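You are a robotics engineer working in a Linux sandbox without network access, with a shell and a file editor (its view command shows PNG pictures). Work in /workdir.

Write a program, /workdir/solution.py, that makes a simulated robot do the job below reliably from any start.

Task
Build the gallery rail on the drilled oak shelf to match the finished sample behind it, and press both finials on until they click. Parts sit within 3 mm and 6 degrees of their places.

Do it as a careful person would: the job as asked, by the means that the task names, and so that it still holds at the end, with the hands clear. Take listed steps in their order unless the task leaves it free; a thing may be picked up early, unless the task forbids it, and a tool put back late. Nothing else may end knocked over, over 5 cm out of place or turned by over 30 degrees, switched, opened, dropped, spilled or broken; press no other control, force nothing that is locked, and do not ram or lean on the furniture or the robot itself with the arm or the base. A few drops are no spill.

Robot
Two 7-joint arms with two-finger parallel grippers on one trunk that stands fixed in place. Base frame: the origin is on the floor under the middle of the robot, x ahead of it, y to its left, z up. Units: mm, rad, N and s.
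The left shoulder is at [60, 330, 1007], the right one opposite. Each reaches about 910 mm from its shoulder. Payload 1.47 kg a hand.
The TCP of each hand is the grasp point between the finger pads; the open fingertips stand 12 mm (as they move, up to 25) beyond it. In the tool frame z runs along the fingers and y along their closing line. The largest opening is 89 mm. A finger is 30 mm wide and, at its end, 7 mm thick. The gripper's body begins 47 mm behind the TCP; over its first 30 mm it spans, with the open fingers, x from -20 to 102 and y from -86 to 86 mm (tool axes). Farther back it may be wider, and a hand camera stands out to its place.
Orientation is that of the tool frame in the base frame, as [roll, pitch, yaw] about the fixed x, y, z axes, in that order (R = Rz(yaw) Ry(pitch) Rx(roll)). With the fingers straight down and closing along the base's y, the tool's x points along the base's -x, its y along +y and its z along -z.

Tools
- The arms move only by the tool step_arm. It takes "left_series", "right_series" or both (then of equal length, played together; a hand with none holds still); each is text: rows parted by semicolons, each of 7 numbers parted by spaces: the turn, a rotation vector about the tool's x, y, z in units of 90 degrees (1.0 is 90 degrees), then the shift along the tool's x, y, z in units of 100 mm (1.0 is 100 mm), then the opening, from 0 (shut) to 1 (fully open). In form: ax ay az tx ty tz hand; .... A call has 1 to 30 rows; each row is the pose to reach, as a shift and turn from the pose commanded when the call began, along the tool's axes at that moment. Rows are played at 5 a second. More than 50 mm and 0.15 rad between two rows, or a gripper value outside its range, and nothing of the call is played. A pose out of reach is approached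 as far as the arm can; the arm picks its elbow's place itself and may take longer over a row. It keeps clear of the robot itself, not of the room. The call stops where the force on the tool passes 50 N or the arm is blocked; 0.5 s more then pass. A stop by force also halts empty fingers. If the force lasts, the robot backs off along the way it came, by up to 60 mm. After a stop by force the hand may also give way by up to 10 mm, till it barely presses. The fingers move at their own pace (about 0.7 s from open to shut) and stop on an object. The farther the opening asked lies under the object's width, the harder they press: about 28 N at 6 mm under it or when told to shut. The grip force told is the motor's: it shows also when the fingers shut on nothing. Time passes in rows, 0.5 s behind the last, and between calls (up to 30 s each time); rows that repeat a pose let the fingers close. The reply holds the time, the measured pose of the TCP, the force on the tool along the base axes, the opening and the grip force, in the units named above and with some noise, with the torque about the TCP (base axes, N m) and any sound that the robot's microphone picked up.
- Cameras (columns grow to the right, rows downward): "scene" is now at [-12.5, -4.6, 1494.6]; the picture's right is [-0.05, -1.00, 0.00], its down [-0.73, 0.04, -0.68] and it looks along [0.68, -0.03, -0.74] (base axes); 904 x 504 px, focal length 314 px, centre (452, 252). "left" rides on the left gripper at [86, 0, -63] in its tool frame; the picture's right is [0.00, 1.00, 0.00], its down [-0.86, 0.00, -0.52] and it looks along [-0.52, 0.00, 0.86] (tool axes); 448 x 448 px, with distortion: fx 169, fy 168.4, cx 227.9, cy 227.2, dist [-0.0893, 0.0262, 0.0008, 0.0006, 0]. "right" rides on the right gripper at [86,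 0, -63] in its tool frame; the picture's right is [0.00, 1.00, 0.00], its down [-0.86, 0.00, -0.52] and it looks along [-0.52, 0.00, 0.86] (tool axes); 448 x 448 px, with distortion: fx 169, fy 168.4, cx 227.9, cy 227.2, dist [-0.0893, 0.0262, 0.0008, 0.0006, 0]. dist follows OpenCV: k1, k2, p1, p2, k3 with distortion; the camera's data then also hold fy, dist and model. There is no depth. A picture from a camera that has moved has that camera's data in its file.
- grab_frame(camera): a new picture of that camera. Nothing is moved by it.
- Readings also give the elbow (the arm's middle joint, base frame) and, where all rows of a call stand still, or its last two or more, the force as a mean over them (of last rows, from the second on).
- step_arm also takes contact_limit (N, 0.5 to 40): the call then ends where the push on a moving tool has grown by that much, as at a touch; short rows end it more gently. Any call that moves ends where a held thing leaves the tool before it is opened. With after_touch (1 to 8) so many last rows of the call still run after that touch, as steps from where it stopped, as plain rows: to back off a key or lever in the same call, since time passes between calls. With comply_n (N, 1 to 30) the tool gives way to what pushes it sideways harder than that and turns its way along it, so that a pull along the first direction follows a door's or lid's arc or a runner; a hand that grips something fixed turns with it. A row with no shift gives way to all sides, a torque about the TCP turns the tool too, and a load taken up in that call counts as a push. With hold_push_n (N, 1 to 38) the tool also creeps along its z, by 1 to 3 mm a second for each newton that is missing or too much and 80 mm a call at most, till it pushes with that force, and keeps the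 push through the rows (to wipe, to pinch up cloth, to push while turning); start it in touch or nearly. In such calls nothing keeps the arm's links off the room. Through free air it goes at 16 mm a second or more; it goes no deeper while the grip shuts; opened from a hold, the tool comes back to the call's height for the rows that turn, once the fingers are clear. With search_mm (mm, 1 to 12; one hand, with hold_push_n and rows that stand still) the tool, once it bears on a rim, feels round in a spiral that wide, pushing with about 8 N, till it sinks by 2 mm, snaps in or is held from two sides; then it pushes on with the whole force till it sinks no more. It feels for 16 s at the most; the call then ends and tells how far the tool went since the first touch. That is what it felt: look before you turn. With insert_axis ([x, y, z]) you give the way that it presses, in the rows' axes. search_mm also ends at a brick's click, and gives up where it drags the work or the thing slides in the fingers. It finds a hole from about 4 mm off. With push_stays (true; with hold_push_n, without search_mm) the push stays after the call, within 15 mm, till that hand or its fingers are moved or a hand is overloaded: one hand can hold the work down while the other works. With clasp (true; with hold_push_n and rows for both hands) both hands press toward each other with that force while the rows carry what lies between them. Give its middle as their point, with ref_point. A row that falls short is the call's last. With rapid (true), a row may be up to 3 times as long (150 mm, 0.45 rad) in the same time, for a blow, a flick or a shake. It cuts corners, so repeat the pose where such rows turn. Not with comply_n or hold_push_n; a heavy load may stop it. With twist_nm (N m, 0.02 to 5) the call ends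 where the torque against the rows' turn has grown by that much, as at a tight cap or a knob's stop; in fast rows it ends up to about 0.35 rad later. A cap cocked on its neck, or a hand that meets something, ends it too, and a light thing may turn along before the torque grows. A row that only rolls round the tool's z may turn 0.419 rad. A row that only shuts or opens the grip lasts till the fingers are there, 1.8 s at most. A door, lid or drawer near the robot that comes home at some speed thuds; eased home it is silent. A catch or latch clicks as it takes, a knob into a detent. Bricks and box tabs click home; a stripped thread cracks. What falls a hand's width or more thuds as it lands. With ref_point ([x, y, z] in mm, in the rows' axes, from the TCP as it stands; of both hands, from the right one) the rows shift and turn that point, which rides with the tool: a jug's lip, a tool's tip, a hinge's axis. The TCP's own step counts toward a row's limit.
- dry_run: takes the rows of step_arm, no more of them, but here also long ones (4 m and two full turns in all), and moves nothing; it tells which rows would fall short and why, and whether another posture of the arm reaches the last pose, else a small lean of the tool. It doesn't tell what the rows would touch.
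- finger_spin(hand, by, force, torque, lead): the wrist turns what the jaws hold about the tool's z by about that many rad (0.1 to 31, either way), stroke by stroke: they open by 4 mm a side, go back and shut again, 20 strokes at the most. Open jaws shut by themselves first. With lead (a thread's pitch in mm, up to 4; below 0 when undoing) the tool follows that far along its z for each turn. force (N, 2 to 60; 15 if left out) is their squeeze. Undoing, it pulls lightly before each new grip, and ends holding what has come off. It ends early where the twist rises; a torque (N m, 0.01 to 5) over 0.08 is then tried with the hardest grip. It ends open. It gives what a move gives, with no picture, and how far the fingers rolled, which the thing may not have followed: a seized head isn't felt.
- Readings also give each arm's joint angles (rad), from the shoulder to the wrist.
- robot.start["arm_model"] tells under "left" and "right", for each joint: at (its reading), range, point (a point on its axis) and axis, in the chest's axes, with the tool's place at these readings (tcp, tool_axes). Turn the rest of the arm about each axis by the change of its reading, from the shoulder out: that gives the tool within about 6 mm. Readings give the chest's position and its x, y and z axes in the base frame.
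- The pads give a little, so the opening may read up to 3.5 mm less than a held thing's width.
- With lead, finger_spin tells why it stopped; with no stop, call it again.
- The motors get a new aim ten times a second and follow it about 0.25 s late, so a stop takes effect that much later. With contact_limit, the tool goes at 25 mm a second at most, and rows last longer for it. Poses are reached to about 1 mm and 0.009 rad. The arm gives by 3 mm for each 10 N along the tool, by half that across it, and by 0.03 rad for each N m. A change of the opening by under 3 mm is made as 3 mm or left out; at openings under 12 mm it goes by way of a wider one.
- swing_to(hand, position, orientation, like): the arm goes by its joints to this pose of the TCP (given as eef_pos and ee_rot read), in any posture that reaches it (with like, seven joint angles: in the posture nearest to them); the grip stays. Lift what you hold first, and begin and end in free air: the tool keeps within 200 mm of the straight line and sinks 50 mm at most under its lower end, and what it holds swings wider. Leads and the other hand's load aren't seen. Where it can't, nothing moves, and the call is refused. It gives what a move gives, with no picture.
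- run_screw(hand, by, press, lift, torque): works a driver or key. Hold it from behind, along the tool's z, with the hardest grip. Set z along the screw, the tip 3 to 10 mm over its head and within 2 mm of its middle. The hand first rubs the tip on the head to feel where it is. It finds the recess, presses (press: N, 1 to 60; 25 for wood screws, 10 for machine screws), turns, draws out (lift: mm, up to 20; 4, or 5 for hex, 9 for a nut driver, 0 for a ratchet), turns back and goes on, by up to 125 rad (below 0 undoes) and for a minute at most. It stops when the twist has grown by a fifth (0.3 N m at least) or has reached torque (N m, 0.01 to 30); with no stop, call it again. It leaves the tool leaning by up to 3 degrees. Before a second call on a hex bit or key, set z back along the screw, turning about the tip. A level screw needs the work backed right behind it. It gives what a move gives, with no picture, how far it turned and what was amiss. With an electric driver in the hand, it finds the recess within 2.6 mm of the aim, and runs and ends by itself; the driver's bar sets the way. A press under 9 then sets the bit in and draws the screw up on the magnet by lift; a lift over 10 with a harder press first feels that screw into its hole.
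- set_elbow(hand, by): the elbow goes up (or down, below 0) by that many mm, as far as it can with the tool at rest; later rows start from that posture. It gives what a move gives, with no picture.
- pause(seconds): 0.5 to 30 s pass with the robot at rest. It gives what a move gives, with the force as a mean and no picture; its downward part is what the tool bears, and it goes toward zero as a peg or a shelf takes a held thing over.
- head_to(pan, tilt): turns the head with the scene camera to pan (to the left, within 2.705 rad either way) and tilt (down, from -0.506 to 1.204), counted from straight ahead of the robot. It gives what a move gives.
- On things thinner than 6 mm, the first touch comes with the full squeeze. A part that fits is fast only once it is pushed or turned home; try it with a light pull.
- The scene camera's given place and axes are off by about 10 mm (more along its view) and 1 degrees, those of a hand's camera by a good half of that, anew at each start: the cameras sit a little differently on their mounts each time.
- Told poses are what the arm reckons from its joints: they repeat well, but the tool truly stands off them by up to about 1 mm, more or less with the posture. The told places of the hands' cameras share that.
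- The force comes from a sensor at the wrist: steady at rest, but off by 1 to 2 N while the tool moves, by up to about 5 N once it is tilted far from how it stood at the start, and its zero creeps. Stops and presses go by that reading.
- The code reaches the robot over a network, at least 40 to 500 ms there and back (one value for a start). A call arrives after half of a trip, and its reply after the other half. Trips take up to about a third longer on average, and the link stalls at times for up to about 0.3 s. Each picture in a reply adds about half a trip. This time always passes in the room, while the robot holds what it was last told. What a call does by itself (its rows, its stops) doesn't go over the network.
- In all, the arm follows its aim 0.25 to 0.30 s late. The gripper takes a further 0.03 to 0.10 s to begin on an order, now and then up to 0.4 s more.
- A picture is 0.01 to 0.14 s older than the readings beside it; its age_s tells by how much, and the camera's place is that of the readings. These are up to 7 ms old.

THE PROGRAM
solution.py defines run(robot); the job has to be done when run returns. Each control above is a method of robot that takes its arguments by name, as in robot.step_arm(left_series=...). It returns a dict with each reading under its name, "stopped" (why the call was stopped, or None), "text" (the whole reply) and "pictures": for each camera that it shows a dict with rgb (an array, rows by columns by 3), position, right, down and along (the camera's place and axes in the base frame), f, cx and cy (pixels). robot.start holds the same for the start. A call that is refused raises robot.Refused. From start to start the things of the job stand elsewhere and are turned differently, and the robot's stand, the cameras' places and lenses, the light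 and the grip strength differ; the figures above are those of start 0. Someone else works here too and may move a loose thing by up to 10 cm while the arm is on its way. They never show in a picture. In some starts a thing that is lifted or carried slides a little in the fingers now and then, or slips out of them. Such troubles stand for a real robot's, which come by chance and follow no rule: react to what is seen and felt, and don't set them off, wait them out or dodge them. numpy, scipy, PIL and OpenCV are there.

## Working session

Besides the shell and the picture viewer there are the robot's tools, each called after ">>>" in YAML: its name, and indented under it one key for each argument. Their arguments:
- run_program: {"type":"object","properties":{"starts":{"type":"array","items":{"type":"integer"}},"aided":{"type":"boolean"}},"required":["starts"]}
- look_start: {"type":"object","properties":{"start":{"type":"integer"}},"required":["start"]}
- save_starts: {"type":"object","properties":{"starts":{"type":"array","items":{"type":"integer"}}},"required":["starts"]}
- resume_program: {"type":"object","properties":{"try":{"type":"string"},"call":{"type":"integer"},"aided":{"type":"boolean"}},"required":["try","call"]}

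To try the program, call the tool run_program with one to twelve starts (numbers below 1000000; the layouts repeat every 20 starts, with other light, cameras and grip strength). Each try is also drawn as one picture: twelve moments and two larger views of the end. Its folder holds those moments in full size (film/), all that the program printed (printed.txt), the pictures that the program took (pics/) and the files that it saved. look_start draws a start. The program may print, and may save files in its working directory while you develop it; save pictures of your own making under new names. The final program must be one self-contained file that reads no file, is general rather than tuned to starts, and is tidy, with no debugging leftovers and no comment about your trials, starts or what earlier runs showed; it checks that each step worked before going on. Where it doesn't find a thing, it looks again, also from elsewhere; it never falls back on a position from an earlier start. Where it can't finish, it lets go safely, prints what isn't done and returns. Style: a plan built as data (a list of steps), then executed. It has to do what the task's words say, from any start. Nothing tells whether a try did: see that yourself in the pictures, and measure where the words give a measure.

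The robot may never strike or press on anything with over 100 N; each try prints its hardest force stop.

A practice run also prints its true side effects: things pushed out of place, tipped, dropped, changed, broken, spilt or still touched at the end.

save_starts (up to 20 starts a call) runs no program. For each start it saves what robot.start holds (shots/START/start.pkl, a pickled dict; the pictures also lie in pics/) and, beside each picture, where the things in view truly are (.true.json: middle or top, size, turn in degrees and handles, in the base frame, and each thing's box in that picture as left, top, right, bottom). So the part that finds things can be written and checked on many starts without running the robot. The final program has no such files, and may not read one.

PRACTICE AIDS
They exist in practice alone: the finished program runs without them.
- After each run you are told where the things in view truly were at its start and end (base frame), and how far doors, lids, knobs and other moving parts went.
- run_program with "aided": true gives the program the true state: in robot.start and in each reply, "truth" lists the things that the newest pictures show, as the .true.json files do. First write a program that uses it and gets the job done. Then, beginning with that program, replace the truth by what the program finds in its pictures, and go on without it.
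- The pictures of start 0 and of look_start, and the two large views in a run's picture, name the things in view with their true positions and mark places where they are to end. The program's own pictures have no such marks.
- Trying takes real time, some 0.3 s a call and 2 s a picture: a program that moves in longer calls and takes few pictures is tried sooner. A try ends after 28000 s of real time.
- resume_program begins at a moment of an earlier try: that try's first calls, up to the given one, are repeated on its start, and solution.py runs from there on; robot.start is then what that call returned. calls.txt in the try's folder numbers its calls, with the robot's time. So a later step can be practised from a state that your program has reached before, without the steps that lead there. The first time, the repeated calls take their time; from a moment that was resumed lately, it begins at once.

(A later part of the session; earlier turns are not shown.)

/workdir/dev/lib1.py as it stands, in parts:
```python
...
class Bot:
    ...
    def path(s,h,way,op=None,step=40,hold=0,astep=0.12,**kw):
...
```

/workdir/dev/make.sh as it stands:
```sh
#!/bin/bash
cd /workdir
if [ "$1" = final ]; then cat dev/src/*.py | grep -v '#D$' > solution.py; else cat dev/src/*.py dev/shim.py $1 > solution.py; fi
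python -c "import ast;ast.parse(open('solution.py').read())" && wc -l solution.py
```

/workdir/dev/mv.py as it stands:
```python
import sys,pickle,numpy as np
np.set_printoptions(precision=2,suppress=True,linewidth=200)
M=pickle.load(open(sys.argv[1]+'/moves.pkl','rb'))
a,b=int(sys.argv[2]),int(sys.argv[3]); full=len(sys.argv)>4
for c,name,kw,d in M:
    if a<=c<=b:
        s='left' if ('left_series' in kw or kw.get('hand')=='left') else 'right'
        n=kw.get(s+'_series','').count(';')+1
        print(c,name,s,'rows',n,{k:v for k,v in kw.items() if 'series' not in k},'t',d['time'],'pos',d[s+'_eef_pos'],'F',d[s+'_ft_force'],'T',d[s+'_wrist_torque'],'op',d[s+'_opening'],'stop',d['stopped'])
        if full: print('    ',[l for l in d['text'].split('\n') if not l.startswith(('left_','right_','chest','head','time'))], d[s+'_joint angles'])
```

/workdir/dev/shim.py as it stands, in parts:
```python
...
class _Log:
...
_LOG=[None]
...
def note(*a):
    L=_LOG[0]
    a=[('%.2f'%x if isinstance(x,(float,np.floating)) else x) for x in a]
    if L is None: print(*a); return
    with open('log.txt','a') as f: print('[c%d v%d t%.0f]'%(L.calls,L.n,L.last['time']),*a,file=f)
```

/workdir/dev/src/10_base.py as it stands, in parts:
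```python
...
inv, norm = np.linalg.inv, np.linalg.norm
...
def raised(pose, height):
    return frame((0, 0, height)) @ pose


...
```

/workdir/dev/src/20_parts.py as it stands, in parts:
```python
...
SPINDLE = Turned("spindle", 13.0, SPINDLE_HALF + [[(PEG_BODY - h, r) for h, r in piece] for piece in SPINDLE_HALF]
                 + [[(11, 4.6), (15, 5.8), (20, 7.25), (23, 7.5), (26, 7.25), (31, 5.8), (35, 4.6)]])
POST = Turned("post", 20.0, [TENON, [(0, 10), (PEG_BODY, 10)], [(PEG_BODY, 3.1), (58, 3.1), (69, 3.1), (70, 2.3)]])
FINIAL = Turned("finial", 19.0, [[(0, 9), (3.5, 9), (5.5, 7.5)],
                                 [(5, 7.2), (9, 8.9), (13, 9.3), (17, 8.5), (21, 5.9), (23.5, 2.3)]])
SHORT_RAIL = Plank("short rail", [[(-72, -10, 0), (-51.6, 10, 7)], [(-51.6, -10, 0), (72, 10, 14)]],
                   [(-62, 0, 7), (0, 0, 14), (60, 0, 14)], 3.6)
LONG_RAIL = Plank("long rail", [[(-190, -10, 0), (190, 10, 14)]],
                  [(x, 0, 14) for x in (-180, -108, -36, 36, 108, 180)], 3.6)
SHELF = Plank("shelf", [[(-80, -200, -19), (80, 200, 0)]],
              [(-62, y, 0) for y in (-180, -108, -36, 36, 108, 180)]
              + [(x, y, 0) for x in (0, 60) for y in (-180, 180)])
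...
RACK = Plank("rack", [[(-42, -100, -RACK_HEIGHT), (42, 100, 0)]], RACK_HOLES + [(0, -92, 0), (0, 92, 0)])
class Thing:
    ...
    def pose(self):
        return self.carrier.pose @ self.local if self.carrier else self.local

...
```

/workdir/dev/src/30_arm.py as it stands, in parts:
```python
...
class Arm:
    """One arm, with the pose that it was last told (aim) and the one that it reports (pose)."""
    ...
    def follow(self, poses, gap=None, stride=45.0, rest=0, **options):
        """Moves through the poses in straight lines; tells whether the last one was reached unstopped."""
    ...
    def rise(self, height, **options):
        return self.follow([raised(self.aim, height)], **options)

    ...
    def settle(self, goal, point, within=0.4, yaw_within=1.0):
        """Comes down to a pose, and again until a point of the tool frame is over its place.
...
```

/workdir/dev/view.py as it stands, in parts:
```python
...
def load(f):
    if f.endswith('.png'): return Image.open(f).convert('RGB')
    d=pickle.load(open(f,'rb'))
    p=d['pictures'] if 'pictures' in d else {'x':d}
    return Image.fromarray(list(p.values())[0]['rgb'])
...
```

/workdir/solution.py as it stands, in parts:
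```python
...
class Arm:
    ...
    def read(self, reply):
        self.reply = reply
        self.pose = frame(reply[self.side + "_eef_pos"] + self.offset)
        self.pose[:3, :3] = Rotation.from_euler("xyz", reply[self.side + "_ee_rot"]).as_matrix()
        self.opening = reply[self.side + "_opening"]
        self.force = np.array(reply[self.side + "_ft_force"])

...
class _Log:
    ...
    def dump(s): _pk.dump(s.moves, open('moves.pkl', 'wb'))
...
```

```bash
cd /workdir; cat > dev/held.py <<'E'
import pickle,sys,numpy as np
np.set_printoptions(precision=1,suppress=True,linewidth=200)
for n in map(int,sys.argv[2:]):
    r=pickle.load(open(sys.argv[1]+'/v%03d.pkl'%n,'rb'))
    T=r['truth']; T=T['things'] if isinstance(T,dict) else T
    s=list(r['pictures'])[0]; p=r['state'][s+'_eef_pos']
    t=min([t for t in T if 'shelf' not in t['name']],key=lambda t:np.linalg.norm(np.array(t['centre'])-p))
    print(n,s,p,r['state'][s+'_opening'],t['name'],t['centre'],{k:v for k,v in t.items() if k in('tilt','yaw')},np.array(t['centre'])-p)
E
python dev/held.py runs/012_start0 33 34 35; python dev/held.py runs/012_start4 33 34 35; python dev/mv.py runs/012_start0 182 193; for s in 5 6; do echo "#### $s"; grep  "put\|flat\|=====" runs/012_start$s/log.txt | cut -c1-175 | awk '/put/{n++; if(n>5 && n%4) next} /=====/{n=0} {print}'; done;  python dev/view.py runs/012_start{0,4}/v0{33,34,35}.pkl -s 1.5 -c 3 --norot
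```

```text
33 left [718.9, 329.3, 870.7] 88.7 turned spindle [724.0, 335.0, 781.0] {'yaw': -90.0, 'tilt': 0} [  5.1   5.7 -89.7]
34 left [638.0, 288.7, 932.0] 12.8 turned spindle [644.0, 295.0, 898.0] {'yaw': -90.0, 'tilt': 1} [  6.    6.3 -34. ]
35 left [797.5, 171.4, 872.0] 12.8 turned spindle [806.0, 170.0, 838.0] {'yaw': -150.0, 'tilt': 0} [  8.5  -1.4 -34. ]
33 left [718.1, 279.6, 869.3] 88.8 turned spindle [724.0, 285.0, 781.0] {'yaw': -90.0, 'tilt': 0} [  5.9   5.4 -88.3]
34 left [658.0, 199.4, 931.6] 12.8 turned spindle [664.0, 205.0, 897.0] {'yaw': -90.0, 'tilt': 1} [  6.    5.6 -34.6]
35 left [796.5, 124.8, 872.6] 12.8 turned spindle [805.0, 121.0, 839.0] {'yaw': -160.0, 'tilt': 1} [  8.5  -3.8 -33.6]
182 step_arm left rows 3 {} t 297.9 pos [717.6, 329.8, 854.3] F [0.4, -0.1, -0.3] T [0.04, 0.04, 0.02] op 12.8 stop None
183 step_arm left rows 7 {} t 300.0 pos [638.0, 288.7, 932.0] F [0.1, -0.1, -0.2] T [0.03, 0.01, 0.0] op 12.8 stop None
185 step_arm left rows 13 {} t 303.4 pos [797.5, 171.4, 872.0] F [0.0, 0.0, -0.2] T [0.01, -0.01, 0.0] op 12.8 stop None
187 step_arm left rows 1 {} t 305.1 pos [793.6, 164.5, 840.9] F [0.2, 0.0, -0.3] T [0.01, 0.01, 0.0] op 12.8 stop None
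188 step_arm left rows 13 {'contact_limit': 3} t 307.8 pos [793.7, 164.4, 827.9] F [0.3, 0.1, 0.2] T [0.03, -0.02, 0.0] op 12.8 stop stopped in row 10 (left hand): the force on the tool changed by as much as was asked; the commanded pose now lies on the row's line, as far along as the tool got
189 step_arm left rows 1 {} t 309.4 pos [793.7, 164.3, 831.8] F [0.2, -0.1, -0.2] T [0.03, 0.01, 0.0] op 12.8 stop None
190 step_arm left rows 1 {} t 310.2 pos [796.3, 171.8, 830.7] F [0.0, -0.2, -0.5] T [0.03, -0.04, 0.01] op 12.8 stop None
191 step_arm left rows 2 {} t 311.2 pos [795.8, 172.5, 830.2] F [0.2, 0.0, -0.3] T [0.02, 0.01, -0.01] op 12.8 stop None
192 step_arm left rows 2 {} t 312.3 pos [795.4, 171.9, 830.7] F [0.2, 0.6, -0.2] T [-0.07, 0.02, -0.03] op 12.8 stop None
193 step_arm left rows 10 {'contact_limit': 4} t 314.0 pos [796.4, 171.7, 827.9] F [0.4, 0.1, 0.5] T [0.05, 0.02, 0.01] op 12.4 stop stopped in row 6 (left hand): the force on the tool changed by as much as was asked; the commanded pose now lies on the row's line, as far along as the tool got
#### 5
[c30 v12 t53] ===== stand a spindle [  60. -180.    0.]
[c43 v15 t81] flat at 8.00
[c50 v15 t89] put [0. 0.] from [-0.02  0.1  13.88 -0.25 -0.01  0.15] to [-0.08 -0.12  8.5  -0.16  0.03  0.12] F [-0.3 -0.5 -0.4] 12.80
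[c53 v15 t93] put [0. 0.] from [ 0.04  0.05 14.18 -0.21  0.06  0.12] to [ 0.53  0.2  -0.12 -0.21  0.06  0.23] F [ 0.  -0.4  0.3] 12.80
[c55 v15 t96] ===== stand a spindle [   0. -180.    0.]
[c71 v18 t125] flat at 8.99
[c82 v18 t138] put [0. 0.] from [ 0.05  0.01 13.66 -0.01 -0.   -0.15] to [ 0.09 -0.16  7.86 -0.01 -0.   -0.15] F [-0.4 -0.1 -0.2] 12.80
[c87 v18 t144] put [0. 0.] from [-0.31 -0.34 14.16 -0.01 -0.   -0.09] to [-0.27  0.09  8.86 -0.01 -0.   -0.09] F [-0.3 -0.2 -0.3] 12.80
[c91 v18 t149] put [1.6 0. ] from [-0.16  1.43 14.27 -0.06 -0.07 -0.17] to [ 0.06  1.6   9.81  0.08 -0.08 -0.2 ] F [-0.5  0.1  0.5] 12.80
[c94 v18 t152] put [0.8  1.39] from [-1.12  0.22 13.26 -0.01 -0.   -0.09] to [-0.39  0.36  8.8   0.02 -0.14 -0.17] F [-0.9 -0.8 -0.1] 12.80
[c101 v18 t161] put [-0.8   1.39] from [-1.11 -0.94 14.48 -0.02 -0.11 -0.17] to [-0.81 -1.2   8.38  0.03 -0.04 -0.09] F [-0.8 -0.3 -0.3] 12.50
[c112 v18 t175] ===== stand a post [ -62. -180.    0.]
[c125 v21 t199] flat at 8.76
[c128 v21 t203] put [0. 0.] from [-0.2  -0.2  14.3   0.06  0.02  0.03] to [ 0.23  0.33  9.39  0.17 -0.02  0.09] F [-0.4  0.4 -0.2] 19.50
[c131 v21 t206] put [0. 0.] from [-0.13  0.2  14.1   0.06  0.02  0.03] to [ 0.29  0.63  8.99  0.17 -0.02  0.09] F [-0.5  0.4  0. ] 19.50
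[c135 v21 t211] put [1.6 0. ] from [ 1.55 -0.08 14.2   0.06  0.02  0.03] to [ 1.68 -0.34 10.21  0.13 -0.06  0.09] F [-0.3  0.1  0.2] 19.50
[c139 v21 t216] put [0.8  1.39] from [ 0.77  1.36 14.2   0.06  0.02  0.03] to [0.09 0.99 8.49 0.11 0.05 0.03] F [-0.6  0.1 -0.3] 19.50
[c142 v21 t220] put [-0.8   1.39] from [-0.48  1.78 14.69  0.06  0.02  0.03] to [-0.37  1.01  0.26 -0.34 -0.04 -0.08] F [-0.6 -1.   0.8] 19.50
[c144 v21 t224] ===== stand a spindle [ -62. -108.    0.]
[c157 v24 t248] flat at 9.17
[c160 v24 t252] put [0. 0.] from [-0.14 -0.29 14.1  -0.24  0.19  0.22] to [ 0.32 -0.29  0.3  -0.24  0.19  0.22] F [-0.1 -0.2  0.1] 12.50
[c162 v24 t256] ===== stand a spindle [-62. -36.   0.]
[c175 v27 t279] flat at 9.37
[c178 v27 t284] put [0. 0.] from [-0.23 -0.05 14.71 -0.1   0.03 -0.09] to [ 0.61 -0.08  0.21 -0.1   0.03 -0.09] F [0.1 0.4 0.1] 12.80
[c180 v27 t287] ===== stand a spindle [-62.  36.   0.]
[c193 v30 t309] flat at 9.89
[c197 v30 t314] put [0. 0.] from [-0.02  0.24 14.1  -0.   -0.13 -0.11] to [ 0.35 -0.56 -0.1  -0.17 -0.13 -0.14] F [0.3 0.3 0.3] 12.80
[c199 v30 t318] ===== stand a spindle [-62. 108.   0.]
#### 6
[c30 v12 t56] ===== stand a spindle [  60. -180.    0.]
[c46 v15 t90] flat at 9.73
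[c49 v15 t95] put [0. 0.] from [ 0.11 -0.13 13.39  0.06  0.12 -0.23] to [ 0.7  -0.01  0.2   0.15  0.05 -0.23] F [-0.2 -0.8 -0.2] 12.40
[c66 v18 t124] flat at 9.48
[c70 v18 t130] put [0. 0.] from [ 0.07 -0.2  13.79  0.15 -0.32 -0.12] to [ 0.16 -0.06  3.79  0.15 -0.32 -0.12] F [1.1 0.1 0.1] 12.40
[c72 v18 t133] ===== stand a spindle [   0. -180.    0.]
[c88 v21 t164] flat at 8.75
[c92 v21 t171] put [0. 0.] from [-0.1   0.17 13.4   0.3   0.1   0.08] to [ 1.11  0.45 -0.07  0.38 -0.03  0.07] F [-0.1 -1.8  0.3] 12.80
[c94 v21 t174] ===== stand a post [ -62. -180.    0.]
[c108 v24 t200] flat at 9.70
[c113 v24 t207] put [0. 0.] from [-0.03  0.26 12.3  -0.    0.14  0.2 ] to [0.1  0.62 8.4  0.07 0.06 0.24] F [-0.3 -0.8 -0.7] 19.60
[c116 v24 t211] put [0. 0.] from [ 0.15  0.13 14.4  -0.    0.14  0.2 ] to [0.06 0.43 8.2  0.07 0.06 0.24] F [-0.2 -0.5  0. ] 19.60
[c123 v24 t220] put [1.6 0. ] from [ 1.22 -0.53 14.92 -0.09  0.07  0.2 ] to [ 1.12 -0.14  9.3  -0.    0.14  0.2 ] F [-0.8 -0.7  0.2] 19.60
[c126 v24 t223] put [0.8  1.39] from [ 1.22  1.05 13.7  -0.    0.14  0.2 ] to [ 0.88  0.81  9.2  -0.    0.14  0.2 ] F [-0.7 -0.5 -0.1] 19.60
[c130 v24 t229] put [-0.8   1.39] from [-0.78  1.21 14.2  -0.    0.14  0.2 ] to [ 0.06  0.94 -0.4   0.07  0.06  0.24] F [-0.4 -0.3  0.6] 19.60
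[c132 v24 t233] ===== stand a spindle [ -62. -108.    0.]
[c146 v27 t258] flat at 9.12
[c153 v27 t268] put [0. 0.] from [ 0.2   0.11 13.8  -0.05  0.1   0.03] to [ 0.82  0.28 -0.1  -0.11 -0.07 -0.01] F [ 0.  -0.9  0.5] 12.80
[c155 v27 t271] ===== stand a spindle [-62. -36.   0.]
[c169 v30 t296] flat at 9.81
[c172 v30 t301] put [0. 0.] from [-0.34 -0.29 13.    0.06  0.13 -0.24] to [ 0.32  0.01 -0.2   0.06  0.13 -0.24] F [ 0.1 -1.   0.3] 12.40
[c174 v30 t304] ===== stand a spindle [-62.  36.   0.]
[c187 v33 t327] flat at 9.48
[c192 v33 t335] put [0. 0.] from [ 0.25  0.09 13.77 -0.35  0.16 -0.1 ] to [-0.09 -0.11 -0.02 -0.14  0.14 -0.07] F [ 0.4 -0.9  0.5] 12.80
[c194 v33 t338] ===== stand a spindle [-62. 108.   0.]
[c207 v36 t363] flat at 10.36
[c215 v36 t374] put [0. 0.] from [ 0.15 -0.15 13.2  -0.07  0.1   0.12] to [ 0.43  0.03  0.2  -0.02  0.06  0.12] F [-0.1 -0.8  0.3] 12.80
[c217 v36 t377] ===== stand a spindle [ 60. 180.   0.]
[c230 v39 t399] flat at 11.46
[c233 v39 t404] put [0. 0.] from [-0.1   0.36 13.9  -0.08 -0.03 -0.01] to [ 0.88  0.37  0.2  -0.08 -0.03 -0.12] F [ 0.2 -0.7  0.3] 12.40
[c235 v39 t407] ===== stand a spindle [  0. 180.   0.]
[c248 v42 t431] flat at 9.95
[c253 v42 t437] put [0. 0.] from [-0.24  0.34 13.9  -0.   -0.1  -0.14] to [-0.04  0.54  8.7  -0.05 -0.07 -0.14] F [-0.1 -0.5 -0.3] 12.80
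[c257 v42 t443] put [0. 0.] from [-0.08  0.17 13.9  -0.   -0.1  -0.14] to [ 0.28  0.4  -0.2  -0.   -0.1  -0.14] F [ 0.  -0.8  0.2] 12.80
[c259 v42 t446] ===== stand a post [-62. 180.   0.]
[c273 v45 t469] flat at 9.33
[c278 v45 t475] put [0. 0.] from [-0.07 -0.14 14.4  -0.1  -0.05  0.1 ] to [ 0.4   0.02  8.8  -0.22 -0.07  0.08] F [-0.1 -0.7  0.1] 19.20
[c284 v45 t483] put [0. 0.] from [ 0.14  0.13 15.71 -0.08 -0.16  0.1 ] to [ 0.14 -0.08  8.9  -0.1  -0.05  0.1 ] F [-0.1 -0.8 -0.4] 19.20
[c288 v45 t488] put [1.6 0. ] from [ 1.53  0.42 14.12 -0.08 -0.16  0.1 ] to [ 1.85  0.42 10.12 -0.2  -0.18  0.08] F [ 0.2 -1.   0.3] 19.20
[c291 v45 t492] put [0.8  1.39] from [ 0.1   1.39 14.21 -0.2  -0.18  0.08] to [-0.14  2.12 10.2  -0.15 -0.06  0.09] F [-0.4 -0.4  0.4] 19.20
[c297 v45 t500] put [-0.8   1.39] from [-1.5   1.14 12.5  -0.21 -0.07  0.02] to [-0.84  0.77  9.31 -0.26 -0.19  0.07] F [ 0.4 -2.1  0.4] 19.20
[c310 v45 t516] put [ 0.8  -1.39] from [ 1.22 -1.08 13.92 -0.08 -0.16  0.1 ] to [ 1.33 -0.64  9.93 -0.05 -0.33  0.1 ] F [-0.4 -0.8  0.3] 19.20
[c332 v45 t543] put [0.  3.1] from [-0.9   2.87 13.88 -0.25  0.1   0.08] to [-0.22  2.79 10.08 -0.25  0.1   0.08] F [ 0.2 -0.7  0. ] 19.20
[c351 v45 t566] put [-2.68 -1.55] from [-2.   -2.3  13.88 -0.25  0.1   0.14] to [-1.48 -2.55  9.88 -0.25  0.1   0.08] F [ 0.3 -0.6  0.5] 19.20
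[c373 v45 t592] put [ 2.68 -1.55] from [ 3.39 -0.47 13.89 -0.25  0.1   0.08] to [ 3.71 -0.14  9.79 -0.25  0.1   0.08] F [ 0.2 -0.9  0.3] 19.20
```

View /workdir/dev/v.png

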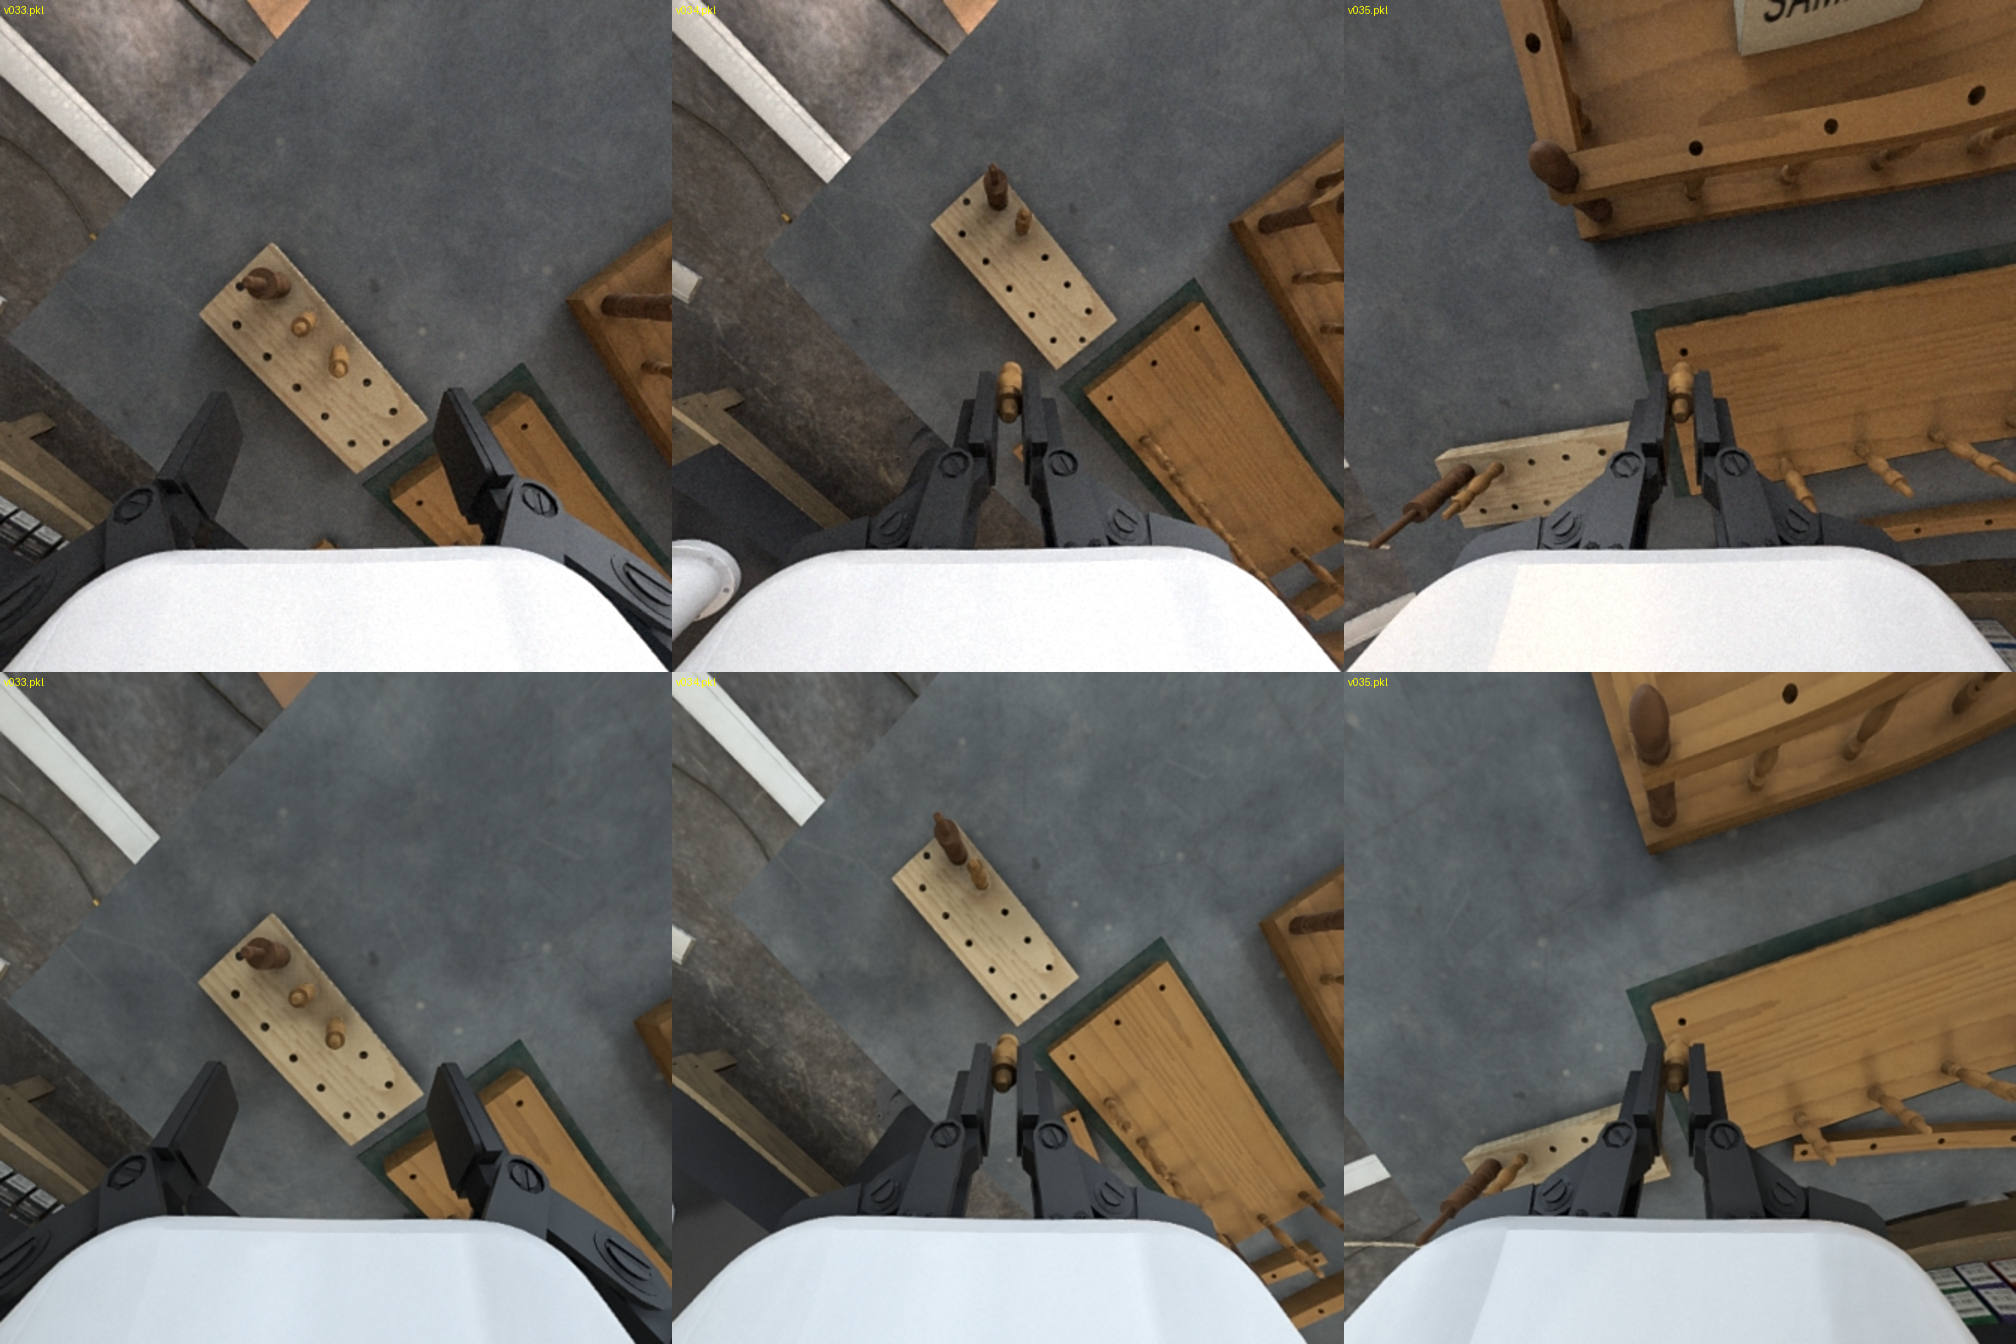

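```bash
cd /workdir; for s in 0 4 5 6; do echo "#### $s"; grep  "refresh shelf" runs/012_start$s/log.txt | cut -c1-175 ; done; python dev/mv.py runs/012_start0 193 215 | cut -c1-150; grep -A30 "c174 " runs/012_start0/log.txt | grep -v put | cut -c1-170
```

```text
#### 0
[c41 v15 t73] refresh shelf [ 0.1  -1.02 -0.7  -0.22 -0.1   0.25] 0.99
[c63 v18 t109] refresh shelf [ 0.43  1.05  1.11 -0.   -0.01 -0.24] 0.99
[c86 v21 t146] refresh shelf [-0.01 -0.6  -0.    0.04 -0.   -0.13] 0.99
[c107 v24 t178] refresh shelf [-0.19  0.72 -0.33  0.19 -0.01  0.1 ] 0.99
[c127 v27 t210] refresh shelf [-0.22  0.03  0.05 -0.08  0.05  0.02] 0.99
[c146 v30 t240] refresh shelf [ 0.04  0.01 -0.31  0.05  0.    0.04] 0.99
[c164 v33 t270] refresh shelf [-0.06 -0.19  0.19 -0.04  0.01 -0.11] 0.98
[c186 v36 t303] refresh shelf [-2.09  0.95 -1.44  0.08  0.03 -0.16] 0.79
#### 4
[c41 v15 t74] refresh shelf [ 0.28 -0.19 -0.74 -0.07 -0.   -0.26] 0.99
[c60 v18 t107] refresh shelf [-0.03  0.44  0.98 -0.03  0.    0.16] 1.00
[c85 v21 t145] refresh shelf [ 0.3  -0.71  0.    0.    0.    0.1 ] 1.00
[c106 v24 t179] refresh shelf [-0.86  0.49  0.06 -0.03 -0.01  0.04] 1.00
[c124 v27 t208] refresh shelf [ 0.22 -0.12 -0.12  0.13 -0.03  0.04] 0.98
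[c148 v30 t243] refresh shelf [ 0.26 -0.   -0.03 -0.03 -0.02 -0.03] 0.99
[c166 v33 t270] refresh shelf [-0.12 -0.2  -0.14  0.    0.01 -0.  ] 0.98
[c189 v36 t305] refresh shelf [-1.89  0.69 -3.05  0.18  0.03 -0.52] 0.95
#### 5
[c41 v15 t76] refresh shelf [-0.1  -0.15  0.55 -0.13  0.17  0.37] 0.98
[c69 v18 t121] refresh shelf [ 1.18  0.05  0.32  0.06  0.   -0.4 ] 0.97
[c123 v21 t194] refresh shelf [ 0.56 -0.87  0.01  0.07 -0.   -0.1 ] 0.99
[c155 v24 t244] refresh shelf [-0.53  0.53 -0.23  0.18 -0.15  0.01] 0.98
[c173 v27 t275] refresh shelf [-0.43  0.29 -0.41 -0.03  0.06  0.04] 0.98
[c191 v30 t305] refresh shelf [-0.64  0.35 -0.06 -0.05  0.01  0.01] 0.96
#### 6
[c44 v15 t86] refresh shelf [-0.06  0.22  0.03 -0.06  0.05  0.06] 0.97
[c55 v16 t106] refresh shelf [-0.26 -0.07 -0.54  0.01 -0.11 -0.1 ] 0.98
[c64 v18 t120] refresh shelf [ 0.47 -0.42  0.3  -0.02  0.04 -0.08] 0.94
[c86 v21 t159] refresh shelf [ 0.02  0.14  0.97 -0.02  0.    0.1 ] 1.00
[c106 v24 t195] refresh shelf [ 0.12 -0.17 -0.46 -0.02 -0.03  0.  ] 0.98
[c144 v27 t254] refresh shelf [ 0.21  0.28  0.62  0.02 -0.02  0.03] 0.97
[c167 v30 t291] refresh shelf [-0.47  0.2  -0.72  0.01  0.06 -0.1 ] 0.98
[c185 v33 t323] refresh shelf [ 0.24  0.03  0.29 -0.   -0.09  0.09] 0.96
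[c205 v36 t358] refresh shelf [ 0.03  0.03 -0.36 -0.04  0.05  0.02] 0.98
[c228 v39 t395] refresh shelf [-1.29  0.13 -1.94  0.19  0.08 -0.26] 0.88
[c246 v42 t426] refresh shelf [ 1.03 -0.37  0.98  0.03  0.07  0.17] 0.91
[c271 v45 t465] refresh shelf [ 0.33 -0.    1.35 -0.09  0.    0.12] 0.98
193 step_arm left rows 10 {'contact_limit': 4} t 314.0 pos [796.4, 171.7, 827.9] F [0.4, 0.1, 0.5] T [0.05, 0.02, 0.01] op 12.4 stop stopped in row 6 
194 step_arm left rows 1 {} t 314.8 pos [795.6, 171.8, 831.7] F [0.0, -0.1, 0.2] T [0.04, 0.0, 0.0] op 12.4 stop None
195 step_arm left rows 1 {} t 315.6 pos [796.3, 172.9, 831.6] F [0.1, 0.0, 0.0] T [0.02, 0.0, -0.01] op 12.4 stop None
196 step_arm left rows 2 {} t 316.6 pos [795.3, 171.7, 831.4] F [0.2, 0.2, -0.1] T [-0.02, 0.02, -0.02] op 12.4 stop None
197 step_arm left rows 9 {'contact_limit': 4} t 318.4 pos [795.6, 171.4, 827.9] F [0.6, -0.4, 0.5] T [0.04, -0.01, 0.01] op 12.4 stop stopped in row 6
198 step_arm left rows 1 {} t 319.2 pos [795.7, 171.6, 831.8] F [0.2, 0.2, -0.5] T [-0.01, 0.0, -0.01] op 12.4 stop None
199 step_arm left rows 1 {} t 320.0 pos [797.7, 172.3, 831.7] F [0.1, 0.2, -0.4] T [-0.01, -0.01, -0.01] op 12.4 stop None
200 step_arm left rows 2 {} t 321.8 pos [796.8, 171.5, 831.3] F [0.2, 0.3, -0.3] T [-0.01, 0.02, -0.02] op 12.4 stop None
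201 step_arm left rows 2 {} t 323.6 pos [797.5, 172.2, 832.0] F [0.2, 0.1, -0.3] T [0.01, 0.0, -0.01] op 12.4 stop None
202 step_arm left rows 9 {'contact_limit': 4} t 325.3 pos [798.0, 171.7, 827.6] F [0.2, 0.0, 0.3] T [0.02, -0.03, -0.01] op 12.4 stop stopped in row 5
203 step_arm left rows 1 {} t 326.1 pos [796.8, 172.4, 831.5] F [0.2, 0.1, -0.3] T [0.0, 0.01, -0.01] op 12.4 stop None
204 step_arm left rows 1 {} t 326.9 pos [795.9, 174.3, 831.7] F [0.4, 0.0, -0.5] T [0.03, 0.03, 0.0] op 12.4 stop None
205 step_arm left rows 2 {} t 327.9 pos [796.8, 172.9, 832.2] F [0.1, 0.0, -0.2] T [0.01, -0.01, 0.0] op 12.4 stop None
206 step_arm left rows 2 {} t 328.9 pos [796.6, 174.0, 831.8] F [0.1, 0.1, -0.2] T [0.0, 0.0, -0.01] op 12.4 stop None
207 step_arm left rows 2 {} t 330.1 pos [796.7, 172.6, 832.0] F [0.3, -0.3, -0.5] T [0.04, 0.0, 0.01] op 12.4 stop None
208 step_arm left rows 2 {} t 331.1 pos [796.5, 173.1, 831.6] F [0.3, -0.1, -0.1] T [0.03, 0.02, 0.0] op 12.4 stop None
209 step_arm left rows 9 {'contact_limit': 4} t 332.8 pos [796.7, 173.0, 827.9] F [0.3, 0.3, 0.7] T [0.03, 0.06, 0.0] op 12.4 stop stopped in row 6 (l
210 step_arm left rows 1 {} t 333.6 pos [796.6, 172.9, 831.8] F [0.2, 0.1, -0.2] T [0.0, 0.02, -0.01] op 12.4 stop None
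211 step_arm left rows 1 {} t 334.5 pos [795.3, 174.1, 831.4] F [0.2, 0.1, -0.3] T [0.0, 0.01, -0.01] op 12.4 stop None
212 step_arm left rows 2 {} t 335.5 pos [794.2, 172.7, 831.4] F [0.0, 0.2, -0.7] T [-0.01, -0.03, -0.01] op 12.4 stop None
213 step_arm left rows 2 {} t 336.5 pos [794.8, 173.4, 831.4] F [0.3, 0.2, 0.0] T [-0.01, 0.03, -0.01] op 12.4 stop None
214 step_arm left rows 10 {'contact_limit': 4} t 338.3 pos [795.2, 172.8, 827.8] F [0.6, 0.1, 0.4] T [-0.01, -0.02, -0.01] op 12.4 stop stopped in row
215 step_arm left rows 1 {} t 339.1 pos [794.9, 172.9, 831.6] F [0.4, 0.2, -0.4] T [-0.01, 0.03, -0.01] op 12.4 stop None
[c174 v33 t285] ===== stand a spindle [ 60. 180.   0.]
[c174 v33 t285] route 0.22 left spindle [724.2  335.37 781.58] [49.88 19.96 -0.01] grip [-5.53 -6.54 56.53] -> [805.9  169.76 784.35] [-10.19  19.99  -0.05] final
[c176 v34 t290] refresh rack [ 0.05  0.12  0.42 -0.01  0.06  0.11] 0.98
[c181 v34 t297] gripped 12.80 [ 0.1  0.1 -0.1] [-0.55 -0.51  0.56 -0.1  -0.09 -0.03]
[c184 v35 t300] in hand [-0.07 -0.29 -0.12 -0.41  0.29 -0.15] 0.85
[c184 v35 t300] in hand [-0.3  -0.3   0.01 -0.43  0.62 -0.15] 0.88
[c186 v36 t303] refresh shelf [-2.09  0.95 -1.44  0.08  0.03 -0.16] 0.79
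[c188 v36 t308] flat at 12.03
```

```bash
cd /workdir; sed -n 183,195p runs/012_start0/calls.txt | cut -c1-200; python - <<'E'
import pickle
M=pickle.load(open('runs/012_start0/moves.pkl','rb'))
calls=[(c,n,k) for c,n,k,d in M if 187<=c<=202]
open('solution.py','w').write('''
import numpy as np, pickle
CALLS=%r
def run(robot):
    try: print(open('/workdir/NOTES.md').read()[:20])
    except Exception as e: print(e)
    def show(c,d):
        g=robot.grab_frame(camera='left'); T=g['truth']; T=T['things'] if isinstance(T,dict) else T
        pickle.dump({'pictures':g['pictures']},open('w%%03d.pkl'%%c,'wb'))
        p=d['left_eef_pos']
        t=min([t for t in T if 'shelf' not in t['name']],key=lambda t:np.linalg.norm(np.array(t['centre'])-p))
        print(c,p,d['left_ee_rot'],t['centre'],t['tilt'],np.round(np.array(t['centre'])-p,1),T[0]['centre'],d['stopped'] and 'stop')
    for c,n,k in CALLS:
        d=getattr(robot,n)(**k); show(c,d)
'''%calls)
E
```

```text
183 300.0 s step_arm
184 300.1 s grab_frame
185 303.4 s step_arm
186 303.4 s grab_frame
187 305.1 s step_arm
188 307.8 s step_arm
189 309.4 s step_arm
190 310.2 s step_arm
191 311.2 s step_arm
192 312.3 s step_arm
193 314.0 s step_arm
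194 314.8 s step_arm
195 315.6 s step_arm
```

>>> resume_program:
  try: "012_start0"
  call: 186
  aided: true

```text
start 0: the program ran to its end; ended at 325 s after 32 calls; force stops 0; side effects: gr spindle6 is still touched; picture: runs/013_start0/film.png
truly, at the start (base frame, mm): drilled oak shelf middle [745.0, -10.0, 751.0], turned -90.0 degrees; turned spindle middle [676.0, 371.0, 781.0], turned -90.0 degrees; turned spindle middle [676.0, 335.0, 781.0], turned -90.0 degrees; turned spindle middle [676.0, 299.0, 781.0], turned -90.0 degrees; turned spindle middle [676.0, 263.0, 781.0], turned -90.0 degrees; turned spindle middle [724.0, 371.0, 781.0], turned -90.0 degrees; turned spindle middle [724.0, 335.0, 781.0], turned -90.0 degrees; turned spindle middle [724.0, 299.0, 781.0], turned -90.0 degrees; turned spindle middle [724.0, 263.0, 781.0], turned -90.0 degrees; dark corner post middle [676.0, 407.0, 788.0], turned -90.0 degrees; short top rail middle [755.0, -305.0, 747.0], turned -81.0 degrees; dark corner post middle [724.0, 407.0, 788.0], turned -90.0 degrees; short top rail middle [716.0, -395.0, 747.0], turned -108.0 degrees; long top rail middle [561.0, -3.0, 747.0], turned -90.0 degrees; dark finial middle [597.0, -241.0, 752.0], turned -67.0 degrees; dark finial middle [640.0, -312.0, 752.0], turned -112.0 degrees
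truly, at the end (base frame, mm): drilled oak shelf middle [745.0, -10.0, 751.0], turned -90.0 degrees; turned spindle middle [683.0, 26.0, 784.0], turned -120.0 degrees; turned spindle middle [683.0, -46.0, 784.0], turned -168.0 degrees; turned spindle middle [683.0, -118.0, 784.0], turned -178.0 degrees; turned spindle middle [805.0, -190.0, 784.0], turned -101.0 degrees; turned spindle middle [724.0, 371.0, 781.0], turned -90.0 degrees; turned spindle middle [804.0, 171.0, 794.0], turned -146.0 degrees; turned spindle middle [683.0, 98.0, 784.0], turned -159.0 degrees; turned spindle middle [745.0, -190.0, 784.0], turned 172.0 degrees; dark corner post middle [683.0, -190.0, 791.0], turned -79.0 degrees; short top rail middle [755.0, -305.0, 747.0], turned -81.0 degrees; dark corner post middle [724.0, 407.0, 788.0], turned -90.0 degrees; short top rail middle [716.0, -395.0, 747.0], turned -108.0 degrees; long top rail middle [561.0, -3.0, 747.0], turned -90.0 degrees; dark finial middle [597.0, -241.0, 752.0], turned -67.0 degrees; dark finial middle [640.0, -312.0, 752.0], turned -112.0 degrees
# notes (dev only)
-
187 [794.0, 164.7, 840.6] [-3.131, -0.344, -0.18] [802.0, 163.0, 807.0] 0 [  8.   -1.7 -33.6] [745.0, -10.0, 751.0] None
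188 [793.9, 164.3, 828.1] [-3.131, -0.344, -0.182] [802.0, 164.0, 794.0] 1 [  8.1  -0.3 -34.1] [745.0, -10.0, 751.0] stop
189 [793.9, 164.6, 831.9] [-3.131, -0.344, -0.18] [802.0, 164.0, 798.0] 1 [  8.1  -0.6 -33.9] [745.0, -10.0, 751.0] None
190 [796.3, 172.0, 830.7] [-3.133, -0.344, -0.18] [804.0, 171.0, 797.0] 1 [  7.7  -1.  -33.7] [745.0, -10.0, 751.0] None
191 [795.4, 173.1, 830.2] [-3.131, -0.344, -0.18] [803.0, 172.0, 796.0] 1 [  7.6  -1.1 -34.2] [745.0, -10.0, 751.0] None
192 [795.6, 171.9, 830.7] [-3.131, -0.344, -0.18] [804.0, 171.0, 797.0] 1 [  8.4  -0.9 -33.7] [745.0, -10.0, 751.0] None
193 [796.4, 171.8, 827.9] [-3.131, -0.344, -0.18] [804.0, 171.0, 794.0] 1 [  7.6  -0.8 -33.9] [745.0, -10.0, 751.0] stop
194 [794.8, 171.5, 831.9] [-3.131, -0.344, -0.18] [802.0, 170.0, 798.0] 1 [  7.2  -1.5 -33.9] [745.0, -10.0, 751.0] None
195 [796.3, 172.4, 831.9] [-3.131, -0.344, -0.18] [804.0, 171.0, 798.0] 1 [  7.7  -1.4 -33.9] [745.0, -10.0, 751.0] None
196 [795.3, 171.4, 832.3] [-3.131, -0.344, -0.182] [803.0, 170.0, 799.0] 1 [  7.7  -1.4 -33.3] [745.0, -10.0, 751.0] None
197 [796.0, 171.1, 827.7] [-3.131, -0.345, -0.18] [803.0, 170.0, 794.0] 3 [  7.   -1.1 -33.7] [745.0, -10.0, 751.0] stop
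198 [795.9, 171.5, 831.7] [-3.131, -0.344, -0.18] [803.0, 170.0, 798.0] 3 [  7.1  -1.5 -33.7] [745.0, -10.0, 751.0] None
199 [797.9, 172.0, 831.9] [-3.131, -0.344, -0.18] [805.0, 171.0, 798.0] 3 [  7.1  -1.  -33.9] [745.0, -10.0, 751.0] None
200 [797.0, 172.3, 832.0] [-3.131, -0.346, -0.179] [804.0, 171.0, 798.0] 3 [  7.   -1.3 -34. ] [745.0, -10.0, 751.0] None
201 [797.1, 172.3, 831.9] [-3.131, -0.344, -0.18] [804.0, 171.0, 798.0] 3 [  6.9  -1.3 -33.9] [745.0, -10.0, 751.0] None
202 [797.6, 172.0, 827.6] [-3.131, -0.344, -0.182] [804.0, 171.0, 794.0] 4 [  6.4  -1.  -33.6] [745.0, -10.0, 751.0] stop
```

```bash
cd /workdir; cat >> dev/shim.py <<'E'
def _kinds(): return {k.name:k for k in (SPINDLE,POST,FINIAL,SHORT_RAIL,LONG_RAIL,SHELF,RACK)}
def checkpoint(b):
    L=_LOG[0]
    if L is None: return
    objs=list(b.arms)+list(b.things)
    class P(_pk.Pickler):
        def persistent_id(s,o):
            if isinstance(o,(Turned,Plank)): return ('kind',o.name)
            if isinstance(o,_Log): return ('robot',0)
            if isinstance(o,type) and o.__name__ in ('Arm','Thing','Builder','View'): return ('class',o.__name__)
            return None
        def reducer_override(s,o):
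            if isinstance(o,(Arm,Thing,Builder,View)):
                d=dict(o.__dict__)
                if 'reply' in d: d['reply']={k:v for k,v in d['reply'].items() if k not in ('pictures','truth')}
                import copyreg
                return (copyreg._reconstructor,(type(o),object,None),d)
            return NotImplemented
    with open('ck%04d.pkl'%(L.calls+getattr(L,'base',0) if 'base' in L.__dict__ else L.calls),'wb') as f: P(f).dump(b)
def restore(path,robot):
    class U(_pk.Unpickler):
        def persistent_load(s,p):
            return _kinds()[p[1]] if p[0]=='kind' else robot if p[0]=='robot' else globals()[p[1]]
    b=U(open(path,'rb')).load()
    if isinstance(robot,_Log):
        robot.calls=int(path[-8:-4]); robot.last=max((a.reply for a in b.arms),key=lambda r:r['time'])
    return b
def bare_arm(robot,side):
    S0=_pk.load(open('/workdir/shots/0/start.pkl','rb')); real=robot.start
    robot.start=S0; a=Arm(robot,side); robot.start=real
    a.read(robot.pause(seconds=0.5)); a.aim=a.pose; a.gap=0
    return a
def true_near(arm):
    T=arm.robot.grab_frame(camera=arm.side)['truth']; T=T['things'] if isinstance(T,dict) else T
    t=min([t for t in T if 'shelf' not in t['name']],key=lambda t:np.linalg.norm(np.array(t['centre'])-arm.pose[:3,3]))
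    return '%s %s tilt %s rel %s shelf %s'%(t['name'],t['centre'],t['tilt'],np.array(t['centre'])-arm.pose[:3,3],T[0]['centre'])
E
cat > dev/t_x.py <<'E'

def run(robot):
    robot=_Log(robot); a=bare_arm(robot,'left'); R=a.pose.copy()
    def at(x,y,z):
        p=R.copy(); p[:3,3]=(x,y,z); return p
    # stepwise descents at offsets
    for dx,dy in ((0,1.6),(0,-1.6),(1.8,0),(-1.8,0),(0,2.4),(0,0)):
        g=at(796.8+dx,171.2+dy,831)
        a.follow([raised(g,4)]); a.settle(g,np.array([0,0,0.]),0.35)
        a.follow([a.aim],rest=2); z=a.force.copy()
        note('offset',dx,dy,'at',a.pose[:3,3]-[796.8,171.2,828])
        for i in range(9):
            a.rise(-1,rest=2); F=a.force-z
            note('   ',a.pose[:3,3]-[796.8,171.2,828],F)
            if F[2]>4: break
        note(true_near(a))
        a.follow([raised(g,2)]); note(true_near(a))
    robot.dump()
E
dev/make.sh dev/t_x.py
```

```text
1088 solution.py
```

>>> resume_program:
  try: "012_start0"
  call: 186
  aided: true

```text
start 0: the program ran to its end; ended at 411 s after 102 calls; force stops 0; side effects: gr spindle6 is still touched; picture: runs/014_start0/film.png
truly, at the start (base frame, mm): drilled oak shelf middle [745.0, -10.0, 751.0], turned -90.0 degrees; turned spindle middle [676.0, 371.0, 781.0], turned -90.0 degrees; turned spindle middle [676.0, 335.0, 781.0], turned -90.0 degrees; turned spindle middle [676.0, 299.0, 781.0], turned -90.0 degrees; turned spindle middle [676.0, 263.0, 781.0], turned -90.0 degrees; turned spindle middle [724.0, 371.0, 781.0], turned -90.0 degrees; turned spindle middle [724.0, 335.0, 781.0], turned -90.0 degrees; turned spindle middle [724.0, 299.0, 781.0], turned -90.0 degrees; turned spindle middle [724.0, 263.0, 781.0], turned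 -90.0 degrees; dark corner post middle [676.0, 407.0, 788.0], turned -90.0 degrees; short top rail middle [755.0, -305.0, 747.0], turned -81.0 degrees; dark corner post middle [724.0, 407.0, 788.0], turned -90.0 degrees; short top rail middle [716.0, -395.0, 747.0], turned -108.0 degrees; long top rail middle [561.0, -3.0, 747.0], turned -90.0 degrees; dark finial middle [597.0, -241.0, 752.0], turned -67.0 degrees; dark finial middle [640.0, -312.0, 752.0], turned -112.0 degrees
truly, at the end (base frame, mm): drilled oak shelf middle [745.0, -10.0, 751.0], turned -90.0 degrees; turned spindle middle [683.0, 26.0, 784.0], turned -120.0 degrees; turned spindle middle [683.0, -46.0, 784.0], turned -168.0 degrees; turned spindle middle [683.0, -118.0, 784.0], turned -178.0 degrees; turned spindle middle [805.0, -190.0, 784.0], turned -101.0 degrees; turned spindle middle [724.0, 371.0, 781.0], turned -90.0 degrees; turned spindle middle [805.0, 170.0, 797.0], turned -146.0 degrees; turned spindle middle [683.0, 98.0, 784.0], turned -159.0 degrees; turned spindle middle [745.0, -190.0, 784.0], turned 172.0 degrees; dark corner post middle [683.0, -190.0, 791.0], turned -79.0 degrees; short top rail middle [755.0, -305.0, 747.0], turned -81.0 degrees; dark corner post middle [724.0, 407.0, 788.0], turned -90.0 degrees; short top rail middle [716.0, -395.0, 747.0], turned -108.0 degrees; long top rail middle [561.0, -3.0, 747.0], turned -90.0 degrees; dark finial middle [597.0, -241.0, 752.0], turned -67.0 degrees; dark finial middle [640.0, -312.0, 752.0], turned -112.0 degrees
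```

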